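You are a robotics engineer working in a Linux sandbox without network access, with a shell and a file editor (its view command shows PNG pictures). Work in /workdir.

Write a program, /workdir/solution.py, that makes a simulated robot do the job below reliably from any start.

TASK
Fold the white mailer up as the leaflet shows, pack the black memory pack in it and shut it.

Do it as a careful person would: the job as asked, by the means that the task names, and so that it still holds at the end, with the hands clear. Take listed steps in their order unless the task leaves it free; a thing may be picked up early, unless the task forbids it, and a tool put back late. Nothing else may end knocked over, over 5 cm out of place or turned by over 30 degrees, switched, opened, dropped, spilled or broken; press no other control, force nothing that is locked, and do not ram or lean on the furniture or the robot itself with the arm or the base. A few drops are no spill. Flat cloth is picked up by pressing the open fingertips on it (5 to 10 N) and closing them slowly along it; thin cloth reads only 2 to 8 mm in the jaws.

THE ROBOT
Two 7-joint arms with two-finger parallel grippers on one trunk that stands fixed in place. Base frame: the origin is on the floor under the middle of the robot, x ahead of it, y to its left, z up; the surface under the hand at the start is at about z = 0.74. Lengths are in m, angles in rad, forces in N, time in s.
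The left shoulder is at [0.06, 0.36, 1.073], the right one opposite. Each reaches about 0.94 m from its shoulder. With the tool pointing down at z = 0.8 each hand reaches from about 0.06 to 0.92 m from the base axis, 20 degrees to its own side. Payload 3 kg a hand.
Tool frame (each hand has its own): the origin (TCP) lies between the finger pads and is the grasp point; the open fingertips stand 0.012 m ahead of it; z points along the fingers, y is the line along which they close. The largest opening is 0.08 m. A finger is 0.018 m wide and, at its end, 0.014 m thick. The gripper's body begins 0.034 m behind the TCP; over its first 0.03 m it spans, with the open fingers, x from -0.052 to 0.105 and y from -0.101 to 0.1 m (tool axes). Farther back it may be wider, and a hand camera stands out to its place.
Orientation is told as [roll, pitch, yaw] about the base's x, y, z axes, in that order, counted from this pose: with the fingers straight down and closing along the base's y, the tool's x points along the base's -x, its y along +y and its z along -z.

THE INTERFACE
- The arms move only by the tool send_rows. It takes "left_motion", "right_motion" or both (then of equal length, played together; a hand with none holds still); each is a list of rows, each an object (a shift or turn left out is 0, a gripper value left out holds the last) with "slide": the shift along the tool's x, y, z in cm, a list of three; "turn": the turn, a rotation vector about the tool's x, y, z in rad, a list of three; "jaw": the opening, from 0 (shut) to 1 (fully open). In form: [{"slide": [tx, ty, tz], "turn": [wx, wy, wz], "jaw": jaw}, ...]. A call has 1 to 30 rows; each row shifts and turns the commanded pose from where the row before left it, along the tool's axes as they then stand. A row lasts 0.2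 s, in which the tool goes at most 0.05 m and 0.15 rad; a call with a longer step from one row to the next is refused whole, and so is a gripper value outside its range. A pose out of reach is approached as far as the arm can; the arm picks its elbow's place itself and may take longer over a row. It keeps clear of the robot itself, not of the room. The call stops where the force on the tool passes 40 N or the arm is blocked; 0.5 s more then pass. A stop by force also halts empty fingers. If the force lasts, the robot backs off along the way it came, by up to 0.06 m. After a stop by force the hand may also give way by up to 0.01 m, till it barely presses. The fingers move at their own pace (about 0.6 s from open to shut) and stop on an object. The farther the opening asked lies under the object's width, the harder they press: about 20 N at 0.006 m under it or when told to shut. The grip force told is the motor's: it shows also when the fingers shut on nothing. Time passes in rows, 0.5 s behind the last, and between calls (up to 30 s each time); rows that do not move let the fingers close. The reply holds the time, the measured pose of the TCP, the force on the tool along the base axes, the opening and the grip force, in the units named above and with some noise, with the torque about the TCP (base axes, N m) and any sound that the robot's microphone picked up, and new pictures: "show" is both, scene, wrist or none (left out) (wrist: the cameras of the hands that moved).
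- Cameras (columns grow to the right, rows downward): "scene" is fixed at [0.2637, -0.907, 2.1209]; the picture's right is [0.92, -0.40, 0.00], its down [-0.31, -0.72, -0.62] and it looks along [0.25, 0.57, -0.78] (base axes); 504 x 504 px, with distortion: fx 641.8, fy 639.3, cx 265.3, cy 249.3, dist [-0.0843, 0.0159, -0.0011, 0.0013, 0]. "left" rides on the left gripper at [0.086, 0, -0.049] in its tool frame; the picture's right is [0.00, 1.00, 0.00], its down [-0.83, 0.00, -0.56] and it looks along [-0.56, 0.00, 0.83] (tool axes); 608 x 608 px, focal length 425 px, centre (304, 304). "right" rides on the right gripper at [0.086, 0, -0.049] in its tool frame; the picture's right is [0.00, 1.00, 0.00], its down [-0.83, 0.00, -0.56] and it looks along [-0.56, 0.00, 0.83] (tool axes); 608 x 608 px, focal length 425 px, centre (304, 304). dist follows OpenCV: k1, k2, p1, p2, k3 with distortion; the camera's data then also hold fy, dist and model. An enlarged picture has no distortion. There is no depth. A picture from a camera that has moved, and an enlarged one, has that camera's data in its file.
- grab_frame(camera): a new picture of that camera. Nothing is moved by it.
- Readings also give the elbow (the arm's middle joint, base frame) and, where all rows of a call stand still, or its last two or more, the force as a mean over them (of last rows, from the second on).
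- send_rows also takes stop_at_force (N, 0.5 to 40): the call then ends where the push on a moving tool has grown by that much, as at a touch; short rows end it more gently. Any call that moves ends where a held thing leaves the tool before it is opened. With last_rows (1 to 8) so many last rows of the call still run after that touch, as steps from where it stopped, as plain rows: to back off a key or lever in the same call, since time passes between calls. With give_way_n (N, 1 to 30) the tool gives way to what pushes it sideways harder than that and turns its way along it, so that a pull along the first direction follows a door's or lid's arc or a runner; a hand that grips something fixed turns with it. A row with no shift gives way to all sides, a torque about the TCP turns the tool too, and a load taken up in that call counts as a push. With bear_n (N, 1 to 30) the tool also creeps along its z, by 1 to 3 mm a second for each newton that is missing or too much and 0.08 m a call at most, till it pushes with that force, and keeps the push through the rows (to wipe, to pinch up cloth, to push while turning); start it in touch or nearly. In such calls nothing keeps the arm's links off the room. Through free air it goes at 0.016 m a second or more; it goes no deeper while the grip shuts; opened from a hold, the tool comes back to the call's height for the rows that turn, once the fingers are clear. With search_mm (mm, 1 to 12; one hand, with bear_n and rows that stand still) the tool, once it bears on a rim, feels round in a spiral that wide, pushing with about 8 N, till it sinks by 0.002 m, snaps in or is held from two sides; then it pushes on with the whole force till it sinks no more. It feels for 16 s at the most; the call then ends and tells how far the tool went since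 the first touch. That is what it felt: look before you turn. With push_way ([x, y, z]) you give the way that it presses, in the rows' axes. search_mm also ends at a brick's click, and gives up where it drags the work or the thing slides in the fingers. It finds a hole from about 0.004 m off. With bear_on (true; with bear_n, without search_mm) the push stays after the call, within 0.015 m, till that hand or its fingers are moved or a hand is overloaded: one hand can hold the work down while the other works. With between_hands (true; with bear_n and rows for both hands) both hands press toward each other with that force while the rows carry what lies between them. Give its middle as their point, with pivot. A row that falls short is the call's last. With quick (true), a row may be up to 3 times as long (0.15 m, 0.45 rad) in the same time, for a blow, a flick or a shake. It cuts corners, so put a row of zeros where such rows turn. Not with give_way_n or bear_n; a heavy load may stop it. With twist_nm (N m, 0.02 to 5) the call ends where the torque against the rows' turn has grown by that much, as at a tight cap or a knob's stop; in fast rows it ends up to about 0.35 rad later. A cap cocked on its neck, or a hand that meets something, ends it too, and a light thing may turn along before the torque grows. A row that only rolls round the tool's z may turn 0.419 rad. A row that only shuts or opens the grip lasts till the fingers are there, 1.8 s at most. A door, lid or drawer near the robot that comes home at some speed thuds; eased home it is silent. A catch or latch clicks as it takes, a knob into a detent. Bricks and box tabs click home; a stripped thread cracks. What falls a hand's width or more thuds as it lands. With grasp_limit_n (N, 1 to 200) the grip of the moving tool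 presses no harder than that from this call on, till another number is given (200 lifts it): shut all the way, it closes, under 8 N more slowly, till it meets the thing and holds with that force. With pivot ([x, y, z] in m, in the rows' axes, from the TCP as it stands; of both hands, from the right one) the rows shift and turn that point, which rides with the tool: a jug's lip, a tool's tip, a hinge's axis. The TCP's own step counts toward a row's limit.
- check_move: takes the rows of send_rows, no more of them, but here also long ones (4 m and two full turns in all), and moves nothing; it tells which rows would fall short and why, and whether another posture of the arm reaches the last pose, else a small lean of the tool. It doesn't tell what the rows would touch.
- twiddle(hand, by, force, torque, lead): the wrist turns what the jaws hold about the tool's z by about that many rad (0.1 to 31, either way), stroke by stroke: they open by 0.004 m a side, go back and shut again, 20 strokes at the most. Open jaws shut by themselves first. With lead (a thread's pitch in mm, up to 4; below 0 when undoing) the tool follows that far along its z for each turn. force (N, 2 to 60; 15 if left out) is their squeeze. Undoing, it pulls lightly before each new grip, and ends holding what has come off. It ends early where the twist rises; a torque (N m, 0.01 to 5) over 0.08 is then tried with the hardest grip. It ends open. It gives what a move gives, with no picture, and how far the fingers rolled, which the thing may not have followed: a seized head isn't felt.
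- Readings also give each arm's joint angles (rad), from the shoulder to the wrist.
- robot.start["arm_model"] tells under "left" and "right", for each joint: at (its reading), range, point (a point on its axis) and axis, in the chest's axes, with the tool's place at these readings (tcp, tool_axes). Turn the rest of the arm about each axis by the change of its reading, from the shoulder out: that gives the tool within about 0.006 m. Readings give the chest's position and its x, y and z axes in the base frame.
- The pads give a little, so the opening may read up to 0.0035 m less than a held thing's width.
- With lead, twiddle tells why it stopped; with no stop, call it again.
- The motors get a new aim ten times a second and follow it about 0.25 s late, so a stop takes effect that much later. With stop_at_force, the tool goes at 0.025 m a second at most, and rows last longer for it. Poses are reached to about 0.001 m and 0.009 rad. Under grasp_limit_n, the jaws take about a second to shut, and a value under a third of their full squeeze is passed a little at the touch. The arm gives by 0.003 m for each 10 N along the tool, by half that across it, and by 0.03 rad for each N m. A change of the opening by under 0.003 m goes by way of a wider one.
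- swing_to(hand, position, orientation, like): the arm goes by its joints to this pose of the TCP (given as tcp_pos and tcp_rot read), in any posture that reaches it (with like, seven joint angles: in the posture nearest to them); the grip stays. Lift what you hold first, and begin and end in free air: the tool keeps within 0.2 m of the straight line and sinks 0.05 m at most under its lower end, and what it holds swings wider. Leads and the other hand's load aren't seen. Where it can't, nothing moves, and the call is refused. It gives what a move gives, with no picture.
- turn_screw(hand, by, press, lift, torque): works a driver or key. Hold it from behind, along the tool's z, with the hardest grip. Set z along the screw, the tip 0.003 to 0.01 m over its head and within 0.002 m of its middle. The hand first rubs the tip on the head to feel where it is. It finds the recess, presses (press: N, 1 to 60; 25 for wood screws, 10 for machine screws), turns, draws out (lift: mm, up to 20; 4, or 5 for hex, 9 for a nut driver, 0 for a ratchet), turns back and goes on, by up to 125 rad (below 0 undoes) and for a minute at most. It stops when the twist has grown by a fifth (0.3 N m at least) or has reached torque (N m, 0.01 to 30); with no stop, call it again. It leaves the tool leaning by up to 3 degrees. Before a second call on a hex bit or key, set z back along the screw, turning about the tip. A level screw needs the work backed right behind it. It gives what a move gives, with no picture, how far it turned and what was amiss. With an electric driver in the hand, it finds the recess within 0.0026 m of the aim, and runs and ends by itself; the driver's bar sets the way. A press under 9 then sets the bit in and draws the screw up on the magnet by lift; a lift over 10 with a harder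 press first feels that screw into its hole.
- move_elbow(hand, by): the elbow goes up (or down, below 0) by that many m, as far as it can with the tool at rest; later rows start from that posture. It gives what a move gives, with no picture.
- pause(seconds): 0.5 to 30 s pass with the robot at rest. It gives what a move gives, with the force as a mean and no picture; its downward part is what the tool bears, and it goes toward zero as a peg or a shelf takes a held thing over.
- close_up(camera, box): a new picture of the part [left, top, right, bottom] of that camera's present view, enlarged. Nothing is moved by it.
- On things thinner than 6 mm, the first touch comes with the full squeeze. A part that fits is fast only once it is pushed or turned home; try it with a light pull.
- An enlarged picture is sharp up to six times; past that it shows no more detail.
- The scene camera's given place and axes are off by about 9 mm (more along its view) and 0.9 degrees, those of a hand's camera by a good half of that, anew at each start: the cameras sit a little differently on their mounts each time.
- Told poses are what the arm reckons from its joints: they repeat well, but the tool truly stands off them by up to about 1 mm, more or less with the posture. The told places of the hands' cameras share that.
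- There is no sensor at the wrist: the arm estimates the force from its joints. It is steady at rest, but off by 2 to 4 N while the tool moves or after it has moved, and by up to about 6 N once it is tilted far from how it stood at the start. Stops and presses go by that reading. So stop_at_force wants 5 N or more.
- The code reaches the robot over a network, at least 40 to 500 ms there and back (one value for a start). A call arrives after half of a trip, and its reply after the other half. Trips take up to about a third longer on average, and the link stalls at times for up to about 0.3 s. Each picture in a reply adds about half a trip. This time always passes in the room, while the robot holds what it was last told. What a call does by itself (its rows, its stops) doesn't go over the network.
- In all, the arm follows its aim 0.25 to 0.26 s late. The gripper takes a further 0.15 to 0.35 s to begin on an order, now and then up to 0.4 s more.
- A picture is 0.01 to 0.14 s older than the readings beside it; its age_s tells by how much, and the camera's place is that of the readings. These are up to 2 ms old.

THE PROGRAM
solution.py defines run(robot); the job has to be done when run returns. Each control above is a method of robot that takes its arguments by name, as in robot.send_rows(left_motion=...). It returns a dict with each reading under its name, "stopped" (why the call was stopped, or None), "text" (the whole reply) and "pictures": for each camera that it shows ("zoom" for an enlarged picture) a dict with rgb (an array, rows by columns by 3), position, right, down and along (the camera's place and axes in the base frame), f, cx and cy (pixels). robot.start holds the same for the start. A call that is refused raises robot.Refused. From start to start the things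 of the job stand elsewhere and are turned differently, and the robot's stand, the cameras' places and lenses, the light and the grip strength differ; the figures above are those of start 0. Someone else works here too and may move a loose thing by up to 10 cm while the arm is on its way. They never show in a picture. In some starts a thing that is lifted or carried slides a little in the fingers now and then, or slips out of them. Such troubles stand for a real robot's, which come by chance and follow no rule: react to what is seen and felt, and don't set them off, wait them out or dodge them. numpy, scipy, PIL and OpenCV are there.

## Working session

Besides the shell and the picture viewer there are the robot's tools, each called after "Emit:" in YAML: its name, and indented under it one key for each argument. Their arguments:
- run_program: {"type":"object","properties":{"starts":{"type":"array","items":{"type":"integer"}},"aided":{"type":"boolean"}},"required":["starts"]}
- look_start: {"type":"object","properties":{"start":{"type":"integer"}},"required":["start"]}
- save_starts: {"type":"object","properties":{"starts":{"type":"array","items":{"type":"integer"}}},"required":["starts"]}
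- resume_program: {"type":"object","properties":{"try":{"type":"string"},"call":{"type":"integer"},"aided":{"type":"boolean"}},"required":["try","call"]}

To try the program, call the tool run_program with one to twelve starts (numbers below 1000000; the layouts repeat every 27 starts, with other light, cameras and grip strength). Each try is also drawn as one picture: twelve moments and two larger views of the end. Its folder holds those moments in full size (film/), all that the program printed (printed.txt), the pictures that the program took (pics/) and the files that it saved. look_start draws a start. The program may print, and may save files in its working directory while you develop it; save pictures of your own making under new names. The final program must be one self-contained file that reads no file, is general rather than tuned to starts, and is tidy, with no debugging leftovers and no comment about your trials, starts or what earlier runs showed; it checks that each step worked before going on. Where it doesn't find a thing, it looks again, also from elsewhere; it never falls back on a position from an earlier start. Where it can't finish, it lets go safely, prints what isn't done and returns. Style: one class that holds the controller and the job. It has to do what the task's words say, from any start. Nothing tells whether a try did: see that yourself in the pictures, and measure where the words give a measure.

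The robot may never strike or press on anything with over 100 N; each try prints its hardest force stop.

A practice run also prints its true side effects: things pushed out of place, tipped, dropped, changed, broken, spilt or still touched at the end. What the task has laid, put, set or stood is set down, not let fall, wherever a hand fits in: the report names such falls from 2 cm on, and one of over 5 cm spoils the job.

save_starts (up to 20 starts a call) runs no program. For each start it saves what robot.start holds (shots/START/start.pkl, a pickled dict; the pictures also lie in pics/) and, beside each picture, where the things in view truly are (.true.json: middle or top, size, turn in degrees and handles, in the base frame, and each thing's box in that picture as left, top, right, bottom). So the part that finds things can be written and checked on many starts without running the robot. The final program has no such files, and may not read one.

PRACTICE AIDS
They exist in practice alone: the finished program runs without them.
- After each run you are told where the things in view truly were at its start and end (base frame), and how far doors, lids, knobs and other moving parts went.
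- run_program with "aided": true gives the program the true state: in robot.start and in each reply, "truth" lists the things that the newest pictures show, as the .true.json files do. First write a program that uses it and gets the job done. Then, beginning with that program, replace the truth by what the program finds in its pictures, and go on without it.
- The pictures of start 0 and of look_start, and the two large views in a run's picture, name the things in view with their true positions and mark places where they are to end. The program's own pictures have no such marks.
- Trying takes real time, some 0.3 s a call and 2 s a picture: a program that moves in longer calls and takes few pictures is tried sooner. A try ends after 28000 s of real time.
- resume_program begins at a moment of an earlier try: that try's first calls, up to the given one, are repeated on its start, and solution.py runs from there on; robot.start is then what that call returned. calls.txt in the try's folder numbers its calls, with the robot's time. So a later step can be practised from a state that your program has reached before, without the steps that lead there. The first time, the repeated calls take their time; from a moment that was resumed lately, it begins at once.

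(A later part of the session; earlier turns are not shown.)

```bash
cd /workdir; cat src/4fold.py src/5job.py
```

```text
    # ------------------------------------------------------------------ holding the mailer

    def pinch(self, u=-58, lean=22, z=26, bear=0):
        """The holder takes the front wall and bears down by so many mm."""
        def at(height, aside=0):
            return hand((u + aside, -58, height), 180, -lean)

        self.travel('B', shifted(at(200, -25), y=-30), at(110, -25), at(75, -5), jaw=28)
        self.confirm_place('B')
        self.go('B', at(z), step=20)
        self.grip('B', 0, 5)
        if not 1.2 < self.opening(self.hand_of('B')) < 7:
            raise RuntimeError('the front wall is not in the jaws')
        if bear:
            self.go('B', at(z - bear), step=2)

    def unpinch(self):
        self.grip('B', 30, 3)
        self.go('B', shifted(self.aim('B'), -10, 0, 50), step=25)
        self.travel('B', shifted(self.aim('B'), -15, -25, 60))

    def slide_to(self, goal):
        """The holder takes the front wall and slides the mailer to a new place."""
        self.pinch(-10, 5, 34)
        name, start = self.hand_of('B'), self.place
        way = np.r_[goal[:2] - start[:2], wrap(goal[2] - start[2])]
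        hold = np.linalg.inv(on_table(*start)) @ self.aims[name]
        count = int(max(np.linalg.norm(way[:2]) / 8, abs(way[2]) / 3)) + 2
        if self.follow({name: [on_table(*start + way * share) @ hold for share in np.linspace(0, 1, count)[1:]]},
                       carrying=True):
            self.place = start + way
        else:
            now = self.aims[name] @ np.linalg.inv(hold)
            self.place = np.r_[now[:2, 3], heading(now[:, 0])]
        self.unpinch()

    # ------------------------------------------------------------------ folding

    def raise_front_wall(self, overfold=148):
        """One fingertip lifts the edge by friction while only the back is held, and the other gets under it.
        Then the holder takes the bottom down; both tips push the wall over and hold it, so that it
        springs back to upright."""
        def both(v1, z1, v2, z2, lean=0):
            return tips((28, v1, z1), (-28, v2, z2), lean)

        def arc(angle, lean=20, under=0):
            reach, slope = 53 - under, max(angle, 90 - lean)
            v = -56.5 - reach * cos(angle) + sin(angle) + 8 * cos(slope)
            z = 1.5 + reach * sin(angle) + cos(angle) - 8 * sin(slope)
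            return both(v, z, v, z, lean)

        def hold(v):
            return hand((0, v, CARD), 90, 0, 25, at=(CORNER, 0, TIP))

        ready = both(-120, 0, -120, 0)
        self.travel('A', shifted(ready, 0, -80, 200), jaw=44)
        self.travel('B', shifted(hold(64), 0, 20, 130), shifted(hold(64), z=40), jaw=80)
        self.confirm_place('B')
        self.press('B', hold(64), 15)
        self.travel('A', shifted(ready, 0, -30, 130), shifted(ready, z=40))
        self.go('A', both(-116, 8, -120, 8), both(-114, 0.5, -119, 1.5), step=10)
        self.go('A', both(-112, -0.4, -117, 1), both(-106, -0.4, -111.5, 1), step=1.5)
        self.go('A', *[both(-106 + 0.06 * z, z, -111.5, 1 + 0.1 * z) for z in (1.5, 3, 5, 7, 9)],
                *[both(-105.4, 9, v, 2) for v in (-109.5, -107.5, -106, -104.8)],
                both(-105, 4.5, -104.6, 4.5), both(-102.2, 8, -102.2, 8, 14), both(-99.2, 14, -99.2, 14, 27), step=3, turn=3)
        self.go('B', shifted(hold(62), z=0.5), shifted(hold(12), z=0.5), step=4)
        self.go('B', shifted(hold(12), z=-6), step=2)
        self.go('A', arc(26, 27, 3), arc(35, 24, 2), arc(45, 20, 1), step=3, turn=2.3)
        self.go('A', *[arc(angle) for angle in (*range(52, 101, 8), *range(92, 35, -12))], step=12)
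        self.go('B', shifted(self.aim('B'), z=12), shifted(hold(46), z=8), step=20)
        self.press('B', hold(46), 13)
        self.go('A', *[arc(angle) for angle in range(50, 121, 7)],
                *[arc(angle, 50 - angle / 4) for angle in np.linspace(124, overfold, 8)], step=8)
        self.wait(8)
        self.go('A', *[arc(angle, 12, -2) for angle in np.linspace(overfold, 85, 8)],
                shifted(arc(85, 12), 0, -15, 40), step=15)
        self.go('B', shifted(self.aim('B'), z=60), step=20)
        self.folds.update({'front': 85, 'front ear+': -7, 'front ear-': -7})

    def raise_back_wall(self, overfold=160):
        """Lift the lid by its far edge, push it upright, slide down it and push the back wall over."""
        def both(v1, z1, v2, z2, lean=0):
            return tips((-28, v1, z1), (28, v2, z2), lean)

        def arc(angle, reach, lean):
            v, z = 56.5 + reach * cos(angle) + 1.5 * sin(angle), 1.5 + reach * sin(angle) - 1.5 * cos(angle)
            return both(v, z, v, z, lean)

        hold, ready = hand((-170, 0, CARD), 180, -20, 0, at=(CORNER, 0, TIP)), both(280, 0, 280, 0)
        self.travel('A', shifted(ready, z=160), shifted(ready, z=50), jaw=44)
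        self.travel('B', shifted(hold, z=160), shifted(hold, z=40), jaw=80)
        self.confirm_place('A', 'B')
        self.press('B', hold, 17)
        self.go('A', both(275, 8, 277, 8), both(272, 1, 277, 1.5), step=20)
        self.go('A', both(269, -0.5, 276, 1), both(263, -0.7, 270, 1), step=1.5)
        self.go('A', *[both(263 - 0.16 * z, z, 270 - 0.16 * z, 1.2 + 0.22 * z) for z in np.arange(2.5, 28, 2.5)])
        self.go('A', *[both(258.5 + 0.3 * k, 27.5, 265.5 - 1.5 * k, 7) for k in range(1, 6)])
        self.go('A', both(258, 8, 258, 8), both(254, 10, 254, 10, 14), both(250, 14, 250, 14, 27), step=4, turn=4)
        self.go('A', *[arc(angle, 194 + angle / 10, 27) for angle in (7, 12, 18, 25, 33, 42, 51, 60)], step=20)
        self.go('A', *[arc(angle, 198, 28) for angle in range(68, 101, 8)], step=32)
        self.go('A', arc(105, 175, 28), arc(109, 140, 27), arc(113, 90, 24), arc(118, 42, 21), step=12)
        self.go('A', *[arc(angle, 42, 51 - angle / 4) for angle in np.linspace(122, overfold, 10)], step=4)
        self.wait(8)
        self.go('A', arc(140, 42, 15), arc(120, 42, 25), arc(100, 42, 28), arc(85, 42, 28),
                shifted(arc(85, 42, 28), y=45), step=12)
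        self.travel('A', shifted(self.aim('A'), 60, 20, 50), hand((260, 100, 130), 20, 10))
        self.go('B', shifted(hold, z=60), step=20)
        self.folds.update({'back': 85, 'back ear+': -13, 'back ear-': -13})

    def fold_ears(self, overfold=152):
        """Both ears on the worker's side, with the inner finger of the open hand."""
        def finger(u, v, camera, lean=32, z=24):
            return hand((u, v, z), camera, lean * cos(camera), lean * sin(camera), at=(0, 50, TIP))

        def on_ear(end, angle):
            off = 1.5 + 9 * abs(cos(angle)) + 10 * abs(sin(angle))
            u, v = 90 + 38 * cos(angle) + off * sin(angle), 56.5 - 38 * sin(angle) + off * cos(angle)
            return finger(u, v + 2, -90, 24, 28) if end == 'back' else finger(u, -v, -90, 0, 22)

        self.pinch(bear=3)
        self.travel('A', shifted(on_ear('front', -40), 40, 0, 160), shifted(on_ear('front', -40), z=90),
                    on_ear('front', -40), jaw=80)
        self.go('A', *[on_ear('front', angle) for angle in np.linspace(-25, overfold, 12)], step=15)
        self.wait(6)
        self.go('A', *[on_ear('front', angle) for angle in (120, 100, 80, 60)], step=25)
        self.travel('A', finger(170, 10, -45, 20), finger(172, 88, 0), finger(129, 88, 0))
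        self.go('A', finger(130, 70, 0), finger(132, 56, 0), finger(131, 46, -10), finger(128, 39, -35),
                finger(122, 32, -60, 30, 26), finger(113, 25, -80, 28, 28), finger(101, 20, -90, 26, 28), step=12)
        self.go('A', *[on_ear('back', angle) for angle in np.linspace(100, overfold, 5)], step=10)
        self.wait(6)
        self.go('A', *[on_ear('back', angle) for angle in (120, 100, 80)],
                hand((190, 0, 35), -90, 0, -15), hand((215, -10, 60), -90), step=25)
        self.unpinch()
        self.folds.update({self.own('front ear'): 88, self.own('back ear'): 86})

    def raise_side_flap(self):
        """Lift the flap by its far edge and push it up against the ears."""
        def both(u1, z1, u2, z2, lean=0, v=0):
            return tips((u1, v, z1), (u2, v - 30, z2), lean)

        def arc(angle, reach, lean, v=0):
            u, z = 93.2 + reach * cos(angle), reach * sin(angle)
            return both(u, z, u, z, lean, v)

        self.pinch(bear=6)
        self.travel('A', both(235, 160, 240, 160), both(235, 70, 240, 70), both(218, 12, 224, 12), jaw=18)
        self.go('A', both(211, 1.5, 218, 2), step=20)
        self.go('A', both(208, -0.2, 215, 1.2), both(200.5, -0.4, 208.5, 1.2), step=1.5)
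        self.go('A', *[both(200.5 - 0.25 * z, z, 208.5 - 0.25 * z, 1.2 + 0.12 * z) for z in range(2, 15, 2)])
        self.go('A', *[both(197 + 0.4 * k, 14, 205 - 1.4 * k, 3) for k in range(1, 6)])
        self.go('A', arc(3, 105, 0), arc(6, 103, 10), arc(10, 102, 20), arc(18, 100, 25), step=4, turn=4)
        self.go('A', arc(30, 99, 27, -2), arc(45, 98, 27, -9), arc(60, 97, 27, -20), step=10)
        self.go('A', arc(72, 96, 30, -28), arc(82, 95, 33, -32), step=10)
        self.wait(3)
        self.go('A', arc(60, 97, 27, -28), arc(40, 99, 27, -24), arc(30, 135, 20, -16), step=25)
        self.unpinch()
        self.folds.update({self.own('outer'): 41})

    @staticmethod
    def astride(u, z, lean=0, gap=44):
        """The worker's pose with its inner fingertip here and the other one out toward +u."""
        return hand((u, -4, z), -90, lean, 0, at=(0, gap / 2, TIP))

    def roll_inner_wall(self):
        """Roll the inner wall over the ears with the inner finger, while the outer finger keeps the wall up."""
        finger = self.astride
        if self.folds[self.own('top')] < 20:
            self.travel('A', finger(240, 200, 5), finger(235, 85, 10), finger(205, 55, 15), finger(190, 62, 15), jaw=44)
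            self.go('A', finger(170, 66, 17), finger(150, 76, 20), finger(125, 86, 20), finger(108, 90, 20), step=8)
            self.go('A', finger(92, 89, 20), finger(78, 84, 20), finger(66, 76, 20), step=5)
        else:
            self.travel('A', finger(200, 210, 20, 80), finger(125, 150, 42, 80), finger(115, 84, 42, 80), jaw=80)
            self.go('A', finger(65, 84, 42, 80), finger(48, 88, 42, 80), finger(38, 94, 42, 80), step=6)
            self.go('A', *[finger(50, 90, 36, 62)] * 3, jaw=62, step=6)
            self.go('A', *[finger(59, 76, 26)] * 3, jaw=44, step=6)
        self.go('A', finger(58, 66, 20), finger(54, 56, 20), finger(53, 44, 15), finger(52, 32, 8),
                finger(52, 24, 3), finger(52, 17), step=4)
        for gap in (34, 24, 16):
            self.go('A', *[finger(95.2 - gap, 17, 0, gap)] * 2, jaw=gap, step=3)

    def lock_side_wall(self):
        """Squeeze the double wall, so that its tabs stand over their slots, and bear on its top till they click."""
        for aside in (0, 1, -1):
            self.go('A', *[self.astride(85.5 + aside, 15, 0, 9)] * 4, jaw=0, step=3)
            self.go('A', self.astride(85.5 + aside, 0, 0, 9), step=2.5)
            self.grip('A', 11, 4)
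            if self.clicks >= 2:
                break
            self.go('A', *[self.astride(85.5, 16, 0, 9)] * 3, jaw=15)
        self.go('A', *[self.astride(85, 14, 0, 9)] * 3, jaw=40)
        self.go('A', self.astride(85, 66, 0, 9), step=20)

    def press_wall_home(self):
        """Press the top of the double wall down with the fingertips."""
        def above(z):
            return hand((89.5, -4, z), -90)

        self.travel('A', above(max(66, self.aim('A')[2, 3] - TIP)), above(66))
        self.grip('A', 0, 3)
        self.go('A', above(58), above(44), step=2.5)
        self.go('A', above(60), above(90), hand((130, -30, 110), -90, 10), step=30)

    def build_side_wall(self):
        self.pinch(bear=6)
        if self.folds[self.own('outer')] < 75:
            self.clicks = 0
            self.roll_inner_wall()
            self.lock_side_wall()
        self.press_wall_home()
        self.unpinch()
        self.folds.update({self.own(name): 90 for name in ('outer', 'top', 'inner', 'front ear', 'back ear')},
                          front=90, back=89)

    def fold_wing(self):
        """Sweep the lid's wing round with one finger and squeeze it against the lid."""
        def finger(u, v, gap=42, lean=68, z=120):
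            return hand((u, v, z), 0, lean, 0, at=(-CORNER, gap / 2, TIP))

        self.pinch(-10, 5, 34, bear=5)
        self.travel('A', finger(210, 0, 42, 20, 200), finger(190, 20, 42, 40, 130), finger(160, 86), finger(113, 86), jaw=42)
        self.go('A', finger(113, 58), finger(110, 44), finger(102, 34), step=8)
        self.go('A', finger(92, 29), finger(83, 27), finger(70, 26), step=6)
        self.go('A', *[finger(62, 26, 36)] * 2, jaw=36, step=5)
        self.go('A', *[finger(52, 30, 30)] * 2, jaw=30, step=6)
        self.go('A', *[finger(52, 45, 15)] * 3, jaw=15, step=5)
        self.wait(7)
        self.go('A', *[finger(56, 12, 56)] * 4, jaw=56, step=8)
        self.go('A', *[finger(58, -2, 78)] * 3, jaw=78, step=8)
        self.go('A', finger(100, -2, 78), finger(150, -2, 78), step=20)
        self.travel('A', hand((220, -30, 140), -45, 20))
        self.unpinch()
        self.folds[self.own('wing')] = 92

    @staticmethod
    def on_tuck(lid, tuck, along, off):
        """A point off the tuck flap's outer face, with the lid and the flap folded by these angles."""
        way = lid + tuck
        return (0, 56.5 - 109.6 * sin(lid) - along * sin(way) + off * cos(way),
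                54.6 + 109.6 * cos(lid) + along * cos(way) + off * sin(way))

    def back_up(self):
        """The holder stands behind the back wall, so that the mailer can't slide away."""
        def behind(v, z, lean=66):
            return hand((0, v, z), -90, 0, lean, at=(CORNER, 0, TIP))

        self.travel('B', behind(230, 230, 10), behind(190, 130, 30), behind(150, 80), behind(85, 48), jaw=80)
        self.confirm_place('B')
        self.go('B', behind(58, 48), step=8)

    def crease_tuck_flap(self):
        """Pinch the flap and turn it about its crease."""
        take = hand((0, 44, 184), 180, 0, -36)
        self.travel('A', shifted(take, 0, -110, 70), shifted(take, *-70 * take[:3, 2]), jaw=80)
        self.go('A', take, step=20)
        self.grip('A', 0, 5)
        if not 1.2 < self.opening(self.hand_of('A')) < 9:
            raise RuntimeError('the tuck flap is not in the jaws')
        self.go('A', *[hand(self.on_tuck(-angle / 15, angle, 20, 0), 180, 0, angle / 15 - angle)
                       for angle in np.linspace(40, 95, 12)])
        self.wait(6)
        self.grip('A', 80)
        self.go('A', shifted(self.aim('A'), 0, -45, 15), step=25)
        self.folds['tuck'] = 56

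    def shut_lid(self):
        """One finger bends the tuck flap in, the other closes on the lid. Held so, the flap is swung in
        behind the front wall; then the lid is pressed home."""
        def steer(lid, tuck, lean, gap=64, give=3):
            tilt = min(lid + tuck - lean, 90)
            point = self.on_tuck(lid, tuck, 33 - 11.5 * sin(tilt), 1.5 - give + 11.5 * cos(tilt))
            return hand(point, 180, 0, -lean, at=(0, -gap / 2, TIP))

        def on_lid(lid, lean, gap):
            point = (0, 56.5 - 91 * sin(lid) + 1.5 * cos(lid), 54.6 + 91 * cos(lid) + 1.5 * sin(lid))
            return hand(point, 180, 0, -lean, at=(0, gap / 2, TIP))

        lid, tuck = self.folds['lid'], self.folds['tuck']
        if lid < 25:
            path = [steer(0, 52, 34, give=0), steer(6, 68, 33, give=1), steer(13, 82, 30, give=2),
                    steer(22, 94, 26), steer(34, 103, 20)]
        else:
            path = [steer(lid, tuck - 5, 30, give=0), steer(lid - 5, tuck + 15, 27), steer(46, 98, 22)]
        self.travel('A', shifted(path[0], 0, -30, 45), shifted(path[0], z=16), jaw=64)
        self.go('A', *path, steer(44, 108, 19), step=8)
        for gap in (52, 42, 34, 28, 22):
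            self.go('A', *[steer(44, 110, 19, max(gap, 24))] * 2, jaw=gap, step=4)
        self.go('A', *[steer(lid, 110, lid - 25, 24) for lid in range(48, 73, 3)], step=6)
        self.go('A', on_lid(74, 36, 26), jaw=26, step=4)
        self.go('A', on_lid(76, 22, 31), on_lid(77, 10, 31), jaw=31, step=4)
        self.go('A', *[on_lid(78, 10, 60)] * 3, jaw=60)
        self.go('A', *[on_lid(lid, 10, 60) for lid in (80, 85, 90, 93)], step=3)
        self.wait(8)
        self.go('A', shifted(self.aim('A'), z=60), step=15)

    def close_up(self):
        if self.folds['lid'] > 25 and self.folds['tuck'] < 35:
            raise RuntimeError('the tuck flap has been bent back')
        self.back_up()
        if self.folds['tuck'] < 35:
            self.crease_tuck_flap()
        self.shut_lid()
        self.go('B', shifted(self.aim('B'), 0, 50, 50), step=15)
        self.folds.update(lid=90, tuck=90)

    def own(self, panel):
        """The name of this panel on the worker's side."""
        return panel + ('+' if self.side > 0 else '-')

    # ------------------------------------------------------------------ the job

    def let_go(self):
        """Set down what is carried and draw the hands back the way they came, the worker first."""
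        for name in map(self.hand_of, 'AB'):
            if self.aims[name][2, 3] > TABLE + 230 and len(self.trails[name]) < 2:
                continue
            try:
                if name == 'left' and self.holds_pack() and self.read['left_finger_force'] > 5:
                    self.follow({name: [shifted(self.aims[name], z=TABLE + 20 - self.aims[name][2, 3])]},
                                step=4, stop_at_force=6)
                    self.follow({name: [self.aims[name]] * 4}, {name: 68})
                else:
                    for jaw, part in groupby(self.trails[name][::-1], lambda entry: round(entry[1] / 6) * 6):
                        self.follow({name: [self.aims[name]] * 2 + [pose for pose, _ in part]}, {name: min(jaw + 3, 80)})
                self.swing({name: [self.raised(name, 250), self.standby(name)]})
                self.straighten(name)
            except RuntimeError as trouble:
                print(f'Drawing the {name} hand back: {trouble}.')

    def achieve(self, what, side, action, done, states=(), free=()):
        """Do a step, look at the result and repeat the step if it did not work."""
        for _ in range(4):
            self.side, before = side, dict(self.folds)
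            try:
                action()
            except RuntimeError as trouble:
                print(f'{what}: {trouble}.')
                self.let_go()
            self.inspect([{}, *states] + [before] * (before != self.folds), free)
            if done():
                return
        raise RuntimeError(f'{what} did not work')

    def bring_to(self, yaw):
        goal = np.r_[self.site, yaw]
        if yaw == YAW_BACK:
            goal[0] = min(goal[0], self.lid_room)
        if yaw == YAW_LID:
            goal[0] = max(goal[0], self.table_edge + 105)
        if not self.is_at(goal):
            self.achieve('Turning the mailer', 1, lambda: self.slide_to(goal), lambda: self.is_at(goal))

    def pack_is_in(self):
        self.swing({'right': [self.standby('right')]})
        self.swing({'left': [self.viewpoint((*self.place[:2], TABLE), 150, 22, 340)]})
        pack = self.find_pack(self.look('left'), CARD)
        return pack is not None and np.linalg.norm(pack[:2] - self.place[:2]) < 45

    def work(self):
        self.survey()
        self.park_pack()
        self.lay_out()
        self.achieve('Raising the front wall', -1, self.raise_front_wall,
                     lambda: self.folds['front'] > 72, [{'front': 45}], ['front'])
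        self.bring_to(YAW_BACK)
        self.achieve('Raising the back wall', 1, self.raise_back_wall,
                     lambda: self.folds['back'] > 72, [{'back': 45}], ['back'])
        self.bring_to(YAW_SIDES)
        for side, mark in ((1, '+'), (-1, '-')):
            ears = ['front ear' + mark, 'back ear' + mark]
            self.achieve('Folding the ears in', side, self.fold_ears,
                         lambda: min(self.folds[ear] for ear in ears) > 60,
                         [{ear: 0} for ear in ears], ears)
        for side, mark in ((-1, '-'), (1, '+')):
            wall = ['outer' + mark, 'top' + mark, 'inner' + mark]
            self.achieve('Raising a side flap', side, self.raise_side_flap, lambda: self.folds[wall[0]] > 25,
                         [], wall[:1])
            self.achieve('Building a side wall', side, self.build_side_wall,
                         lambda: self.folds[wall[0]] > 82 and self.folds[wall[1]] > 60 and self.clicks >= 2,
                         [dict(zip(wall, angles)) for angles in ((41, 0, 0), (42, 45, 62), (90, 90, 90))], wall[:1])
        self.achieve('Putting the pack in', -1, self.put_pack_in, self.pack_is_in)
        for side, wing in ((1, 'wing+'), (-1, 'wing-')):
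            self.achieve('Folding a wing in', side, self.fold_wing, lambda: self.folds[wing] > 75,
                         [{wing: 50}], [wing])
        self.bring_to(YAW_LID)
        self.achieve('Shutting the lid', -1, self.close_up, lambda: self.folds['lid'] > 85,
                     [{'lid': 55, 'tuck': 60}, {'lid': 58, 'tuck': 0}], ['lid'])

    def run(self):
        try:
            self.work()
            print('The mailer is folded, packed and shut.')
        except (RuntimeError, TimeoutError) as trouble:
            print(f'The job is not done: {trouble}.')
        self.let_go()


def run(robot):
    MailerJob(robot).run()
```

```bash
cd /workdir; cat src/2see.py src/3place.py
```

```text
    # ------------------------------------------------------------------ seeing

    def prepare(self, camera, picture):
        """A picture with its camera's told pose and a map of how wood-coloured each pixel is."""
        rgb = cv2.GaussianBlur(np.asarray(picture['rgb'], np.float32), (0, 0), 0.7)
        warmth = np.log((rgb[..., 0] + 8) / (rgb[..., 2] + 8))
        warm = (warmth > 0.27) & (warmth < 0.95) & (rgb[..., 1] > 50)
        wood = float(np.median(warmth[warm])) if warm.sum() > 3000 else 0.55
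        light = float(np.median(rgb[..., 1][warm])) if warm.sum() > 3000 else 130.0
        clear = np.ones(warmth.shape, np.float32)
        clear[415:] = 0
        if self.read[camera + '_opening'] > 0.07:
            clear[415:, 185:425] = 1
        axes = np.array([picture['right'], picture['down'], picture['along']], float).T
        return dict(camera=camera, rgb=rgb / light, clear=clear, warmth=warmth - wood, light=rgb[..., 1] / light,
                    pose=frame(np.array(picture['position']) * 1000, Rotation.from_matrix(axes).as_matrix()),
                    f=picture['f'], centre=np.array([picture['cx'], picture['cy']]) - 0.5)

    def look(self, *names):
        self.wait(0.5)
        return [self.prepare(name, self.call('grab_frame', camera=name)['pictures'][name]) for name in names]

    @staticmethod
    def viewpoint(target, azimuth, tilt, distance):
        """The tool pose whose camera looks at the target from this heading and tilt from the vertical."""
        way = np.array((sin(tilt) * cos(azimuth), sin(tilt) * sin(azimuth), cos(tilt)))
        lean = tilt - 34
        return hand(target + distance * way, azimuth, lean * cos(azimuth), lean * sin(azimuth), at=CAMERA)

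    def eye(self, view, mounts=None):
        """The camera's pose, corrected for how it sits on its mount."""
        mount = (mounts or self.mounts)[view['camera']]
        return shifted(view['pose'], *self.offsets[view['camera']]) @ frame(mount[:3], turned(mount[3:]))

    def project(self, view, points, mounts=None):
        seen = carried(np.linalg.inv(self.eye(view, mounts)), points)
        return seen[..., :2] / np.maximum(seen[..., 2:], 5) * view['f'] + view['centre']

    @staticmethod
    def sample(image, pixels):
        pixels = np.asarray(pixels, np.float32)
        return cv2.remap(image, pixels[..., 0], pixels[..., 1], cv2.INTER_LINEAR)

    def from_above(self, view):
        """Ground points of a grid over the work area and what the view shows there: seen, wood, white."""
        x, y = np.meshgrid(np.arange(150, 1100, CELL), np.arange(-700, 600, CELL), indexing='ij')
        pixels = self.project(view, np.dstack([x, y, np.full(x.shape, TABLE)]))
        seen = self.sample(view['clear'], pixels) > 0.99
        warmth, light = self.sample(view['warmth'], pixels), self.sample(view['light'], pixels)
        wood = seen & (np.abs(warmth) < 0.27) & (light > 0.45)
        return np.dstack([x, y]), seen, wood, seen & (warmth < -0.27) & (light > 0.9)

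    @staticmethod
    def panel_poses(folds):
        poses = {}
        for name, (parent, point, out, _) in PANELS.items():
            poses[name] = np.eye(4)
            if parent:
                rotation = turned(np.cross((*out, 0), (0, 0, 1)) * folds[name])
                point = np.array((*point, CARD / 2))
                poses[name] = poses[parent] @ frame(point - rotation @ point, rotation)
        return poses

    def find_blank(self, views):
        """The rough place of the flat blank: where its shape matches the white best. None if nowhere well."""
        half = 68
        maps = [self.from_above(view) for view in views]
        ground = maps[0][0]
        evidence = sum(2.0 * white - seen for _, seen, _, white in maps)
        evidence = (evidence / np.maximum(sum(seen for _, seen, _, _ in maps), 1)).astype(np.float32)
        best, place = 0.55, None
        for yaw in range(0, 360, 3):
            pose = frame((0, 0, 0), turned((0, 0, yaw))) @ frame((0, -78, 0), np.eye(3))
            shape = np.zeros((2 * half + 1,) * 2, np.uint8)
            for *_, outline in PANELS.values():
                corners = carried(pose, np.c_[outline, np.zeros(len(outline))])[:, 1::-1] / CELL + half
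                cv2.fillPoly(shape, [np.round(corners * 16).astype(np.int32)], 1, shift=4)
            rim = cv2.dilate(shape, np.ones((11, 11), np.uint8)) - shape
            score = cv2.filter2D(evidence, -1, (0.5 * shape / shape.sum() - 0.5 * rim / rim.sum()).astype(np.float32),
                                 borderType=cv2.BORDER_CONSTANT)
            if score.max() > best:
                best = score.max()
                place = np.r_[ground[np.unravel_index(score.argmax(), score.shape)] + pose[:2, 3], wrap(yaw)]
        return place

    def outline(self, view, place, folds, mounts=None):
        """The rims of the faces that a view shows, where they end at the background or at a brown cut edge:
        their panels, flat places, pixels, ways out, and whether the cut edge is in sight."""
        poses = on_table(*place) @ np.array(list(self.panel_poses(folds).values()))
        eye = self.eye(view, mounts)
        eyes = np.linalg.inv(poses) @ eye
        faces = CARD * (eyes[:, 2, 3] > CARD / 2)
        flat = np.c_[RIM_POINT, faces[RIM_PANEL]]

        def pixels_of(shift):
            points = np.einsum('nij,nj->ni', poses[RIM_PANEL, :3, :3], flat + shift) + poses[RIM_PANEL, :3, 3]
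            return self.project(view, points, mounts)

        pixels = pixels_of(0)
        along = pixels_of(np.c_[-RIM_WAY[:, 1], RIM_WAY[:, 0], np.zeros(len(flat))]) - pixels
        out = np.c_[along[:, 1], -along[:, 0]] / np.maximum(np.linalg.norm(along, axis=1), 1e-6)[:, None]
        out *= np.sign(((pixels_of(np.c_[RIM_WAY, np.zeros(len(flat))]) - pixels) * out).sum(axis=1))[:, None]
        cut = RIM_CUT * ((pixels_of(np.outer(CARD - 2 * flat[:, 2], (0, 0, 1))) - pixels) * out).sum(axis=1)
        probes = pixels + np.array([-2.5, 2.3, 5])[:, None, None] * out
        rays = np.dstack([(probes - view['centre']) / view['f'], np.ones(probes.shape[:2])])
        depths = np.full((len(PANELS), *probes.shape[:2]), np.inf)
        for number, (*_, corners) in enumerate(PANELS.values()):
            solid = carried(poses[number], [(*corner, z) for corner in corners for z in (0, CARD)])
            span = (solid - eye[:3, 3]) @ eye[:3, 2]
            height = faces[number] - eyes[number, 2, 3]
            depth = height / (rays @ eyes[number, 2, :3]) if abs(height) > 30 else 0
            covered = within(self.project(view, solid, mounts), probes)
            depths[number] = np.where(covered, np.clip(depth, span.min(), span.max()), np.inf)
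        own = np.einsum('ni,ni->n', eyes[RIM_PANEL, :3, 2], flat - eyes[RIM_PANEL, :3, 3])
        keep = np.isfinite(depths[:, 0]).any(axis=0) & (np.linalg.norm(along, axis=1) > 0.3)
        depths[RIM_PANEL, :, np.arange(len(flat))] = np.inf
        inner, near, far = depths.min(axis=0)
        keep &= (inner > own - 3) & np.where(cut > 1.6, np.minimum(near, far) > own + 6, np.isinf(near) & np.isinf(far))
        keep &= (cut > 1.6) | (np.abs(eyes[RIM_PANEL, 2, 3]) > 30)
        keep &= self.sample(view['clear'], pixels[None])[0] > 0.99
        return RIM_PANEL[keep], flat[keep], pixels[keep], out[keep], cut[keep] > 2.8

    def edges(self, view, pixels, out, reach):
        """For each pixel, how far out along its line the card's white gives way to brown, and whether it does."""
        steps = np.arange(-reach - 3, reach + 3.1, 0.5)
        line = pixels[:, None] + steps[:, None] * out[:, None]
        across = np.c_[-out[:, 1], out[:, 0]][:, None]
        warmth = sum(self.sample(view['warmth'], line + k * across) for k in (-2, -1, 0, 1, 2)) / 5
        clear = self.sample(view['clear'], line) > 0.99
        card, rise = warmth[:, :-12], warmth[:, 8:-4] - warmth[:, 4:-8]
        fits = (card < -0.17) & (np.maximum(warmth[:, 9:-3], warmth[:, 12:]) > np.maximum(card + 0.11, -0.33))
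        fits &= clear[:, :-12] & clear[:, 12:] & (self.sample(view['light'], line)[:, :-12] > 0.25)
        peak = np.zeros(rise.shape, bool)
        peak[:, 1:-1] = (rise[:, 1:-1] >= rise[:, :-2]) & (rise[:, 1:-1] > rise[:, 2:]) & (rise[:, 1:-1] > 0.07)
        cost = np.where(fits & peak, np.abs(steps[6:-6]), np.inf)
        rows, best = np.arange(len(pixels)), np.clip(cost.argmin(axis=1), 1, rise.shape[1] - 2)
        before, at, after = (rise[rows, best + k] for k in (-1, 0, 1))
        fine = 0.25 * (before - after) / np.minimum(before - 2 * at + after, -1e-6)
        return steps[6:-6][best] + np.clip(fine, -0.5, 0.5), np.isfinite(cost.min(axis=1))

    def support(self, views, place, folds, slack=2.0):
        """How many points of the mailer's outline the views bear out, and how many they contradict."""
        right = wrong = 0.0
        for view in views:
            _, _, pixels, out, cut = self.outline(view, place, folds)
            if len(pixels):
                offset, found = self.edges(view, pixels, out, slack + 1)
                wood = self.sample(view['warmth'], (pixels - (slack + 1) * out)[None])[0] > -0.13
                right += (found * np.clip(1.5 - np.abs(offset) / slack, 0, 1)).sum()
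                wrong += (~found & (wood | cut)).sum()
        return right, wrong

    def fit(self, views, place, folds=None, free=(), calibrate=False, reaches=(20, 12, 7, 4, 3, 3)):
        """Fit the mailer's outline to the views: its place, the folds named free and, when calibrating,
        the cameras' mounts."""
        given = {**self.folds, **(folds or {})}
        cameras = sorted({view['camera'] for view in views}) if calibrate else []
        prior = np.r_[place, [given[name] for name in free], np.zeros(6 * len(cameras))]
        spread = np.r_[50, 50, 20, [4.0] * len(free), [3, 3, 6, 0.5, 0.5, 0.5] * len(cameras)]
        x = np.r_[prior[:3 + len(free)], [value for camera in cameras for value in self.mounts[camera]]]

        def unpack(x):
            mounts = dict(zip(cameras, x[3 + len(free):].reshape(-1, 6)))
            return x[:3], {**given, **dict(zip(free, x[3:]))}, {**self.mounts, **mounts}

        def misses(x, matches):
            where, folds, mounts = unpack(x)
            poses = on_table(*where) @ np.array(list(self.panel_poses(folds).values()))
            result = [np.zeros(0)]
            for view, panels, flat, targets, out in matches:
                points = np.einsum('nij,nj->ni', poses[panels, :3, :3], flat) + poses[panels, :3, 3]
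                result.append(((self.project(view, points, mounts) - targets) * out).sum(axis=1))
            return np.concatenate(result)

        for reach in reaches:
            matches = []
            for view in views:
                panels, flat, pixels, out, _ = self.outline(view, *unpack(x))
                if len(pixels):
                    offset, found = self.edges(view, pixels, out, reach)
                    matches.append((view, panels[found], flat[found], (pixels + offset[:, None] * out)[found], out[found]))
            miss = misses(x, matches)
            slope = np.array([(misses(x + 0.05 * unit, matches) - miss) / 0.05 for unit in np.eye(len(x))]).T
            step = np.zeros(len(x))
            for _ in range(8):
                weight = 0.2 / (1 + ((miss + slope @ step) / (0.25 * reach)) ** 2) ** 2
                normal = slope.T @ (slope * weight[:, None]) + np.diag(spread ** -2.0)
                step = -np.linalg.solve(normal, slope.T @ (weight * miss) + (x - prior) / spread ** 2)
            x = x + step
        return unpack(x)

    def share(self, views, place, folds, slack=2.0):
        """The share of the outline that the views bear out; 0 if they show too little of it."""
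        right, wrong = self.support(views, place, folds, slack)
        return right / (right + wrong) if right > 20 * len(views) else 0.0

    def recognise(self, views, place, states, free):
        """The place and folds that suit the views best, begun from each of these states of the folds.
        Each fold named free is also tried all through its range."""
        def score(result, slack=2.0):
            return np.subtract(*self.support(views, *result, slack))

        def refined(place, folds, *reaches):
            creased = [name for name in PANELS if name in free or abs(folds[name]) > 5]
            return self.fit(views, place, folds, creased, reaches=(*reaches, 7, 5, 4, 3, 3))[:2]

        starts = [self.fit(views, place, folds, reaches=(22, 14))[:2] for folds in states]
        best = max((refined(*start, 14, 10) for start in starts), key=score)
        for name in free:
            trials = [(best[0], {**best[1], name: angle}) for angle in range(-16, 96 if name == 'lid' else 116, 4)]
            other = max(trials, key=lambda trial: score(trial, 3.5))
            if abs(other[1][name] - best[1][name]) > 4:
                best = max(best, refined(*other), key=lambda result: score(result) + 8 * (result is best))
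        return best

    def search(self, views, folds):
        """The rough place of the partly folded mailer, when it isn't where it was."""
        folds = {**self.folds, **folds}
        shifts = np.array([(x, y, 0) for x in range(-144, 145, 8) for y in range(-144, 145, 8)], float)
        best, place = -np.inf, self.place
        for turn in range(-60, 61, 6):
            start, score = self.place + (0, 0, turn), np.zeros(len(shifts))
            poses = on_table(*start) @ np.array(list(self.panel_poses(folds).values()))
            for view in views:
                panels, flat, _, out, _ = (part[::2] for part in self.outline(view, start, folds))
                if len(panels):
                    points = np.einsum('nij,nj->ni', poses[panels, :3, :3], flat) + poses[panels, :3, 3]
                    pixels = self.project(view, points + shifts[:, None])
                    inner, outer = (self.sample(view['warmth'], pixels + k * out) > -0.15 for k in (-8, 8))
                    score += ((~inner & outer) * 1.0 - inner).sum(axis=1)
            if score.max() > best:
                best, place = score.max(), start + shifts[score.argmax()]
        return place

    def find_pack(self, views, floor=0.0):
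        """Middle and heading of the pack, by its label: a bright island with a red stripe. None if unseen."""
        x, y = np.meshgrid(np.arange(250.0, 950), np.arange(-450.0, 520), indexing='ij')
        for view in views:
            pixels = self.project(view, np.dstack([x, y, np.full(x.shape, TABLE + floor + PACK_HEIGHT)]))
            rgb = self.sample(view['rgb'], pixels)
            red = rgb[..., 0] > 1.9 * rgb[..., 1] + 0.1
            for level in (0.8, 0.65, 0.95):
                count, labels, stats, _ = cv2.connectedComponentsWithStats((rgb.max(axis=2) > level).astype(np.uint8), connectivity=4)
                for label in np.nonzero((stats[:, cv2.CC_STAT_AREA] > 2000) & (stats[:, cv2.CC_STAT_AREA] < 3400))[0]:
                    cells = np.argwhere(labels == label)
                    middle, size, angle = cv2.minAreaRect(cells.astype(np.float32))
                    if abs(max(size) - 70.5) < 6 and abs(min(size) - 40.5) < 5 and 0.1 < red[tuple(cells.T)].mean() < 0.45:
                        return np.array([middle[0] + x[0, 0], middle[1] + y[0, 0], angle + 90 * (size[0] < size[1])])
        return None

    # ------------------------------------------------------------------ finding things

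    def overview(self):
        """Views of the near and the far half of the table from both hands."""
        self.swing({name: [self.raised(name, 260)] for name in HANDS}, dict.fromkeys(HANDS, 80))
        views = []
        for x, tilt in ((520, 8), (740, 28)):
            self.swing({name: [self.viewpoint((x, y, TABLE), 180, tilt, 450)] for name, y in zip(HANDS, (150, -230))})
            views += self.look(*HANDS)
        return views

    def calibrate(self):
        """Find from views all round the flat blank where it lies and how each camera sits on its hand.
        What the left arm then tells differently from the right one is kept as its offset."""
        middle = carried(on_table(*self.place), (0, 78, 0))
        places = {}
        for name, other, stations, target in (
                ('right', 'left', ((190, 30), (270, 22), (350, 5)), middle),
                ('left', 'right', ((150, 22), (90, 30), (20, 5)), (min(middle[0], 590), max(middle[1], -190), TABLE))):
            views = []
            self.swing({other: [self.raised(other, 260), self.standby(other)]}, {other: 80})
            self.straighten(other)
            for azimuth, tilt in stations:
                self.swing({name: [self.raised(name, 260), self.viewpoint(target, azimuth, tilt, 370)]}, {name: 80})
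                views += self.look(name)
            places[name], _, self.mounts = self.fit(views, self.place, calibrate=True, reaches=(24, 16, 10, 6, 4, 3, 3))
            if min(self.share([view], places[name], self.folds) for view in views) < 0.6:
                return False
        self.place = places['right']
        offset = np.r_[(self.place - places['left'])[:2], 0]
        if np.linalg.norm(offset) > 6:
            return False
        self.offsets['left'] += offset
        self.aims['left'] = shifted(self.aims['left'], *offset)
        return True

    def survey(self):
        """Find the flat blank and choose where to work on it."""
        for _ in range(4):
            views = self.overview()
            place = self.find_blank(views)
            if place is not None:
                self.place = self.fit(views, place)[0]
                if self.calibrate():
                    if self.site is None:
                        self.choose_site(views)
                    return
        raise RuntimeError('the flat mailer was not found')

    def choose_site(self, views):
        """The work site: clear of the table's right end and of what stands at the back, with the bottom
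        panel well on the table."""
        maps = [self.from_above(view) for view in views]
        x, y = np.moveaxis(maps[0][0], 2, 0)
        wood = cv2.morphologyEx(np.any([m[2] for m in maps], axis=0).astype(np.uint8), cv2.MORPH_OPEN, np.ones((3, 3)))
        count, labels, stats, _ = cv2.connectedComponentsWithStats(wood)
        table = np.isin(labels, [label for label in range(1, count) if stats[label, cv2.CC_STAT_AREA] > 800])
        self.table_edge = x[table.sum(axis=1) > 20, 0].min()
        middle = y[0, table.sum(axis=0) > 15].min() + 255
        white = np.any([m[3] for m in maps], axis=0) & (wood == 0)
        count, labels, stats, _ = cv2.connectedComponentsWithStats(
            cv2.morphologyEx(white.astype(np.uint8), cv2.MORPH_OPEN, np.ones((3, 3))))
        standing = np.isin(labels, [label for label in range(1, count) if stats[label, cv2.CC_STAT_AREA] > 300])
        u, v, _ = np.moveaxis(carried(np.linalg.inv(on_table(*self.place)), np.dstack([x, y, x * 0])), 2, 0)
        standing &= ~((np.abs(u) < 220) & (np.abs(v - 78) < 200) & ((np.abs(u) < 155) | (np.abs(v) < 70)))
        standing &= (x > self.table_edge + 350) & (np.abs(y - middle - 10) < 240)
        self.site = np.array([max(min(550, x[standing].min(initial=1000) - 255), self.table_edge + 85), middle])
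        self.lid_room = max(x[standing & (y < middle - 140)].min(initial=1000) - 305, self.table_edge + 85)

    def inspect(self, states=({},), free=()):
        """Look at the mailer from both sides; take its place and the likeliest of these states of its folds."""
        for azimuth, tilt in ((120, 38), (95, 38), (75, 45)):
            target = (min(self.place[0], 570), max(self.place[1], -215), TABLE + 40)
            self.swing({name: [self.raised(name, 250), self.viewpoint(target, sign * azimuth, tilt, 380)]
                        for name, sign in zip(HANDS, (1, -1))}, dict.fromkeys(HANDS, 80))
            for name in HANDS:
                self.straighten(name)
            views = self.look(*HANDS)
            for guess in (None, *states):
                place, folds = self.recognise(views, self.place if guess is None else self.search(views, guess), states, free)
                if self.share(views, place, folds) > 0.7:
                    self.place, self.folds = place, folds
                    return
        raise RuntimeError('the mailer was lost from sight')

    def confirm_place(self, *roles):
        """A last look from the hovering hands: has the mailer been moved meanwhile?"""
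        views = self.look(*map(self.hand_of, roles))
        place = self.fit(views, self.place, reaches=(14, 10, 7, 5))[0]
        if self.share(views, place, self.folds, 5) < 0.5 or np.linalg.norm((place - self.place)[:2]) > 7:
            raise RuntimeError('the mailer is not where it was')

    def locate_pack(self):
        for x, y, azimuth in ((560, 280, 160), (460, 250, 180), (700, 220, 180), (560, 120, 110), (560, 400, 180)):
            self.swing({'right': [self.raised('right', 250), self.standby('right')]})
            target = (max(x, self.table_edge + 100), self.site[1] + y, TABLE)
            self.swing({'left': [self.raised('left', 250), self.viewpoint(target, azimuth, 12, 380)]}, {'left': 80})
            pack = self.find_pack(self.look('left'))
            if pack is not None:
                return pack
        raise RuntimeError('the memory pack was not found')

    # ------------------------------------------------------------------ the pack

    def holds_pack(self):
        return 46 < self.opening('left') < 57

    def pick_pack(self, pack):
        """The left hand takes the pack across its width, toward the end on the camera's side."""
        def over(height):
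            camera = wrap(pack[2] - 165, 180) + 165
            return hand((pack[0] + 14 * cos(camera), pack[1] + 14 * sin(camera), TABLE + height), camera)

        for _ in range(4):
            self.swing({'left': [self.raised('left', 170), over(170), over(75)]}, {'left': 80})
            seen = self.find_pack(self.look('left'))
            if seen is None:
                seen = self.locate_pack()
            moved, pack = np.linalg.norm((seen - pack)[:2]) > 12 or abs(wrap(seen[2] - pack[2], 180)) > 12, seen
            if not moved:
                self.swing({'left': [over(45)]}, {'left': 70})
                if self.follow({'left': [over(13)]}, step=5, stop_at_force=9):
                    self.follow({'left': [over(13)] * 5}, {'left': 0})
                    if self.holds_pack():
                        return
                self.follow({'left': [self.aims['left']] * 3 + [self.raised('left', 60)]}, {'left': 76}, step=20)
        raise RuntimeError('the memory pack could not be picked up')

    def set_pack_down(self, pose):
        """Lower the pack till it stands, with the tool near this pose, and let go."""
        self.follow({'left': [shifted(pose, z=8)]}, step=20)
        self.follow({'left': [shifted(pose, z=-8)]}, step=2, stop_at_force=6)
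        self.follow({'left': [self.aims['left']] * 4}, {'left': 68})
        self.follow({'left': [shifted(self.aims['left'], z=60)]}, step=25)

    def park_pack(self):
        """Set the pack aside if it lies where the mailer and the hands need room."""
        spot = self.site + (70, 330)
        for _ in range(4):
            pack = self.locate_pack()
            if pack[1] - max(26, 44 * abs(sin(pack[2])) + 26 * abs(cos(pack[2]))) > spot[1] - 36:
                return
            self.pick_pack(pack)
            down = hand((spot[0] - 14, spot[1], TABLE + 13), 180)
            if self.swing({'left': [self.raised('left', 42), shifted(down, z=17)]}, carrying=True) and self.holds_pack():
                self.set_pack_down(down)
        raise RuntimeError('the memory pack could not be set aside')

    def put_pack_in(self):
        def over(height, v=-10):
            return hand((0, v, height), -90)

        self.pick_pack(self.locate_pack())
        name = self.hand_of('A')
        if (self.swing({name: [self.raised(name, 90)]}, carrying=True)
                and self.travel('A', shifted(over(80), 170, -25), over(80, -25), over(76), carrying=True)
                and self.holds_pack()):
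            self.set_pack_down(self.in_room(over(13 + CARD)))
            self.go('A', over(130, -30), step=25)

    # ------------------------------------------------------------------ turning the flat blank

    def cage_plan(self, goal):
        """The way of the blank toward the goal, as far as the hands can take it side by side,
        and the inside corner of its outline for each of them."""
        turn = wrap(goal[2] - self.place[2])
        share = np.linspace(0, 1, 41)[:, None]
        yaws = self.place[2] + turn * share
        to_middle = 78 * np.c_[-sin(yaws), cos(yaws)]
        middles = goal[:2] + to_middle[-1] * np.clip(1 - abs(turn) * (1 - share) / 40, 0, 1)
        middles += (self.place[:2] + to_middle[0] - middles[0]) * np.clip(1 - share * max(1, abs(turn) / 35), 0, 1)
        places = np.c_[middles - to_middle, yaws]
        options = []
        for pair in CORNER_PAIRS + tuple(pair[::-1] for pair in CORNER_PAIRS):
            left, right = (np.array([carried(on_table(*place), (*np.multiply(corner, 1.08), 0))[:2] for place in places])
                           for corner in pair)
            margin = np.min([780 - np.linalg.norm(left - (60, 360), axis=1), 780 - np.linalg.norm(right - (60, -360), axis=1),
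                             (left - right)[:, 1] - 180, left[:, 0] - 320, right[:, 0] - 320,
                             85 - np.abs(yaws[:, 0] - yaws[0])], axis=0)
            count = int(np.cumprod(margin >= 0).sum())
            if count > 2:
                options.append((count, margin[:count].min(), pair))
        if not options:
            return None, None
        count, _, pair = max(options)
        return places[:count], dict(zip(HANDS, pair))

    def turn_blank(self, places, corners):
        """Cage the blank between two shut fingertips and slide it through these places."""
        nearest = {name: min(carried(on_table(*place), (*corners[name], 0))[0] for place in places) for name in HANDS}
        quarters = {name: round(wrap(outward * (165 if nearest[name] > 430 else 95) - places[:, 2].mean()) / 90)
                    for name, outward in zip(HANDS, (1, -1))}

        def fingers(stations, gap, z):
            paths = {}
            for name, (u, v) in corners.items():
                half = np.add((11.5, CORNER) if quarters[name] % 2 else (CORNER, 11.5), gap)
                pose = hand((u + np.sign(u) * half[0], v + np.sign(v) * half[1], z), 90 * quarters[name])
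                overhang = nearest[name] < self.table_edge + 15
                paths[name] = [shifted(on_table(*place) @ pose, z=0.7 * overhang) for place in stations]
            return paths

        self.side = 1
        self.swing({name: [self.raised(name, 220), shifted(path[0], z=110), path[0]]
                    for name, path in fingers(places[:1], 9, 70).items()}, dict.fromkeys(HANDS, 80))
        self.confirm_place('A', 'B')
        self.follow(fingers(places[:1], 9, 12), dict.fromkeys(HANDS, 0), step=12)
        self.follow(fingers(places[:1], 9, 1.1), step=4)
        self.follow(fingers(places[:1], 0.7, 1.1), step=3)
        self.follow(fingers(places, 0.7, 1.1), step=12, turn=4)
        self.place = places[-1]
        self.follow(fingers(places[-1:], 5, 2), step=3)
        self.follow(fingers(places[-1:], 5, 60), step=25)

    def drag_blank(self, goal):
        """Where no cage is in reach: drag the blank a little way under the nearer hand's fingertips."""
        self.side = 1 if self.place[1] < 0 else -1
        way = goal[:2] - self.place[:2]
        way *= min(1, 90 / max(np.linalg.norm(way), 1))
        touch = np.linalg.inv(on_table(*self.place)) @ hand((*self.place[:2], TABLE + CARD), 180)
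        touch = np.diag([self.side, 1, 1, 1.0]) @ touch @ np.diag([1, self.side, 1, 1.0])
        self.swing({self.hand_of('B'): [self.raised(self.hand_of('B'), 250), self.standby(self.hand_of('B'))]})
        self.travel('A', shifted(touch, z=120), shifted(touch, z=30), jaw=80)
        self.press('A', touch, 8)
        name = self.hand_of('A')
        self.follow({name: [shifted(self.aims[name], *way)]}, step=3)
        self.follow({name: [self.raised(name, 60)]}, step=20)

    def is_at(self, goal):
        return np.linalg.norm(self.place[:2] - goal[:2]) < 20 and abs(wrap(self.place[2] - goal[2])) < 5

    def lay_out(self):
        """Bring the flat blank to the work site, with the lid to the right."""
        goal = np.r_[self.site, YAW_FRONT]
        for attempt in range(9):
            if self.is_at(goal) and attempt and not self.calibrate():
                self.survey()
            if self.is_at(goal):
                return
            try:
                places, corners = self.cage_plan(goal)
                if corners:
                    self.turn_blank(places, corners)
                else:
                    self.drag_blank(goal)
                self.inspect()
            except RuntimeError as trouble:
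                print(f'Turning the blank: {trouble}.')
                self.let_go()
                self.survey()
        raise RuntimeError('the flat mailer could not be brought to the work site')
```

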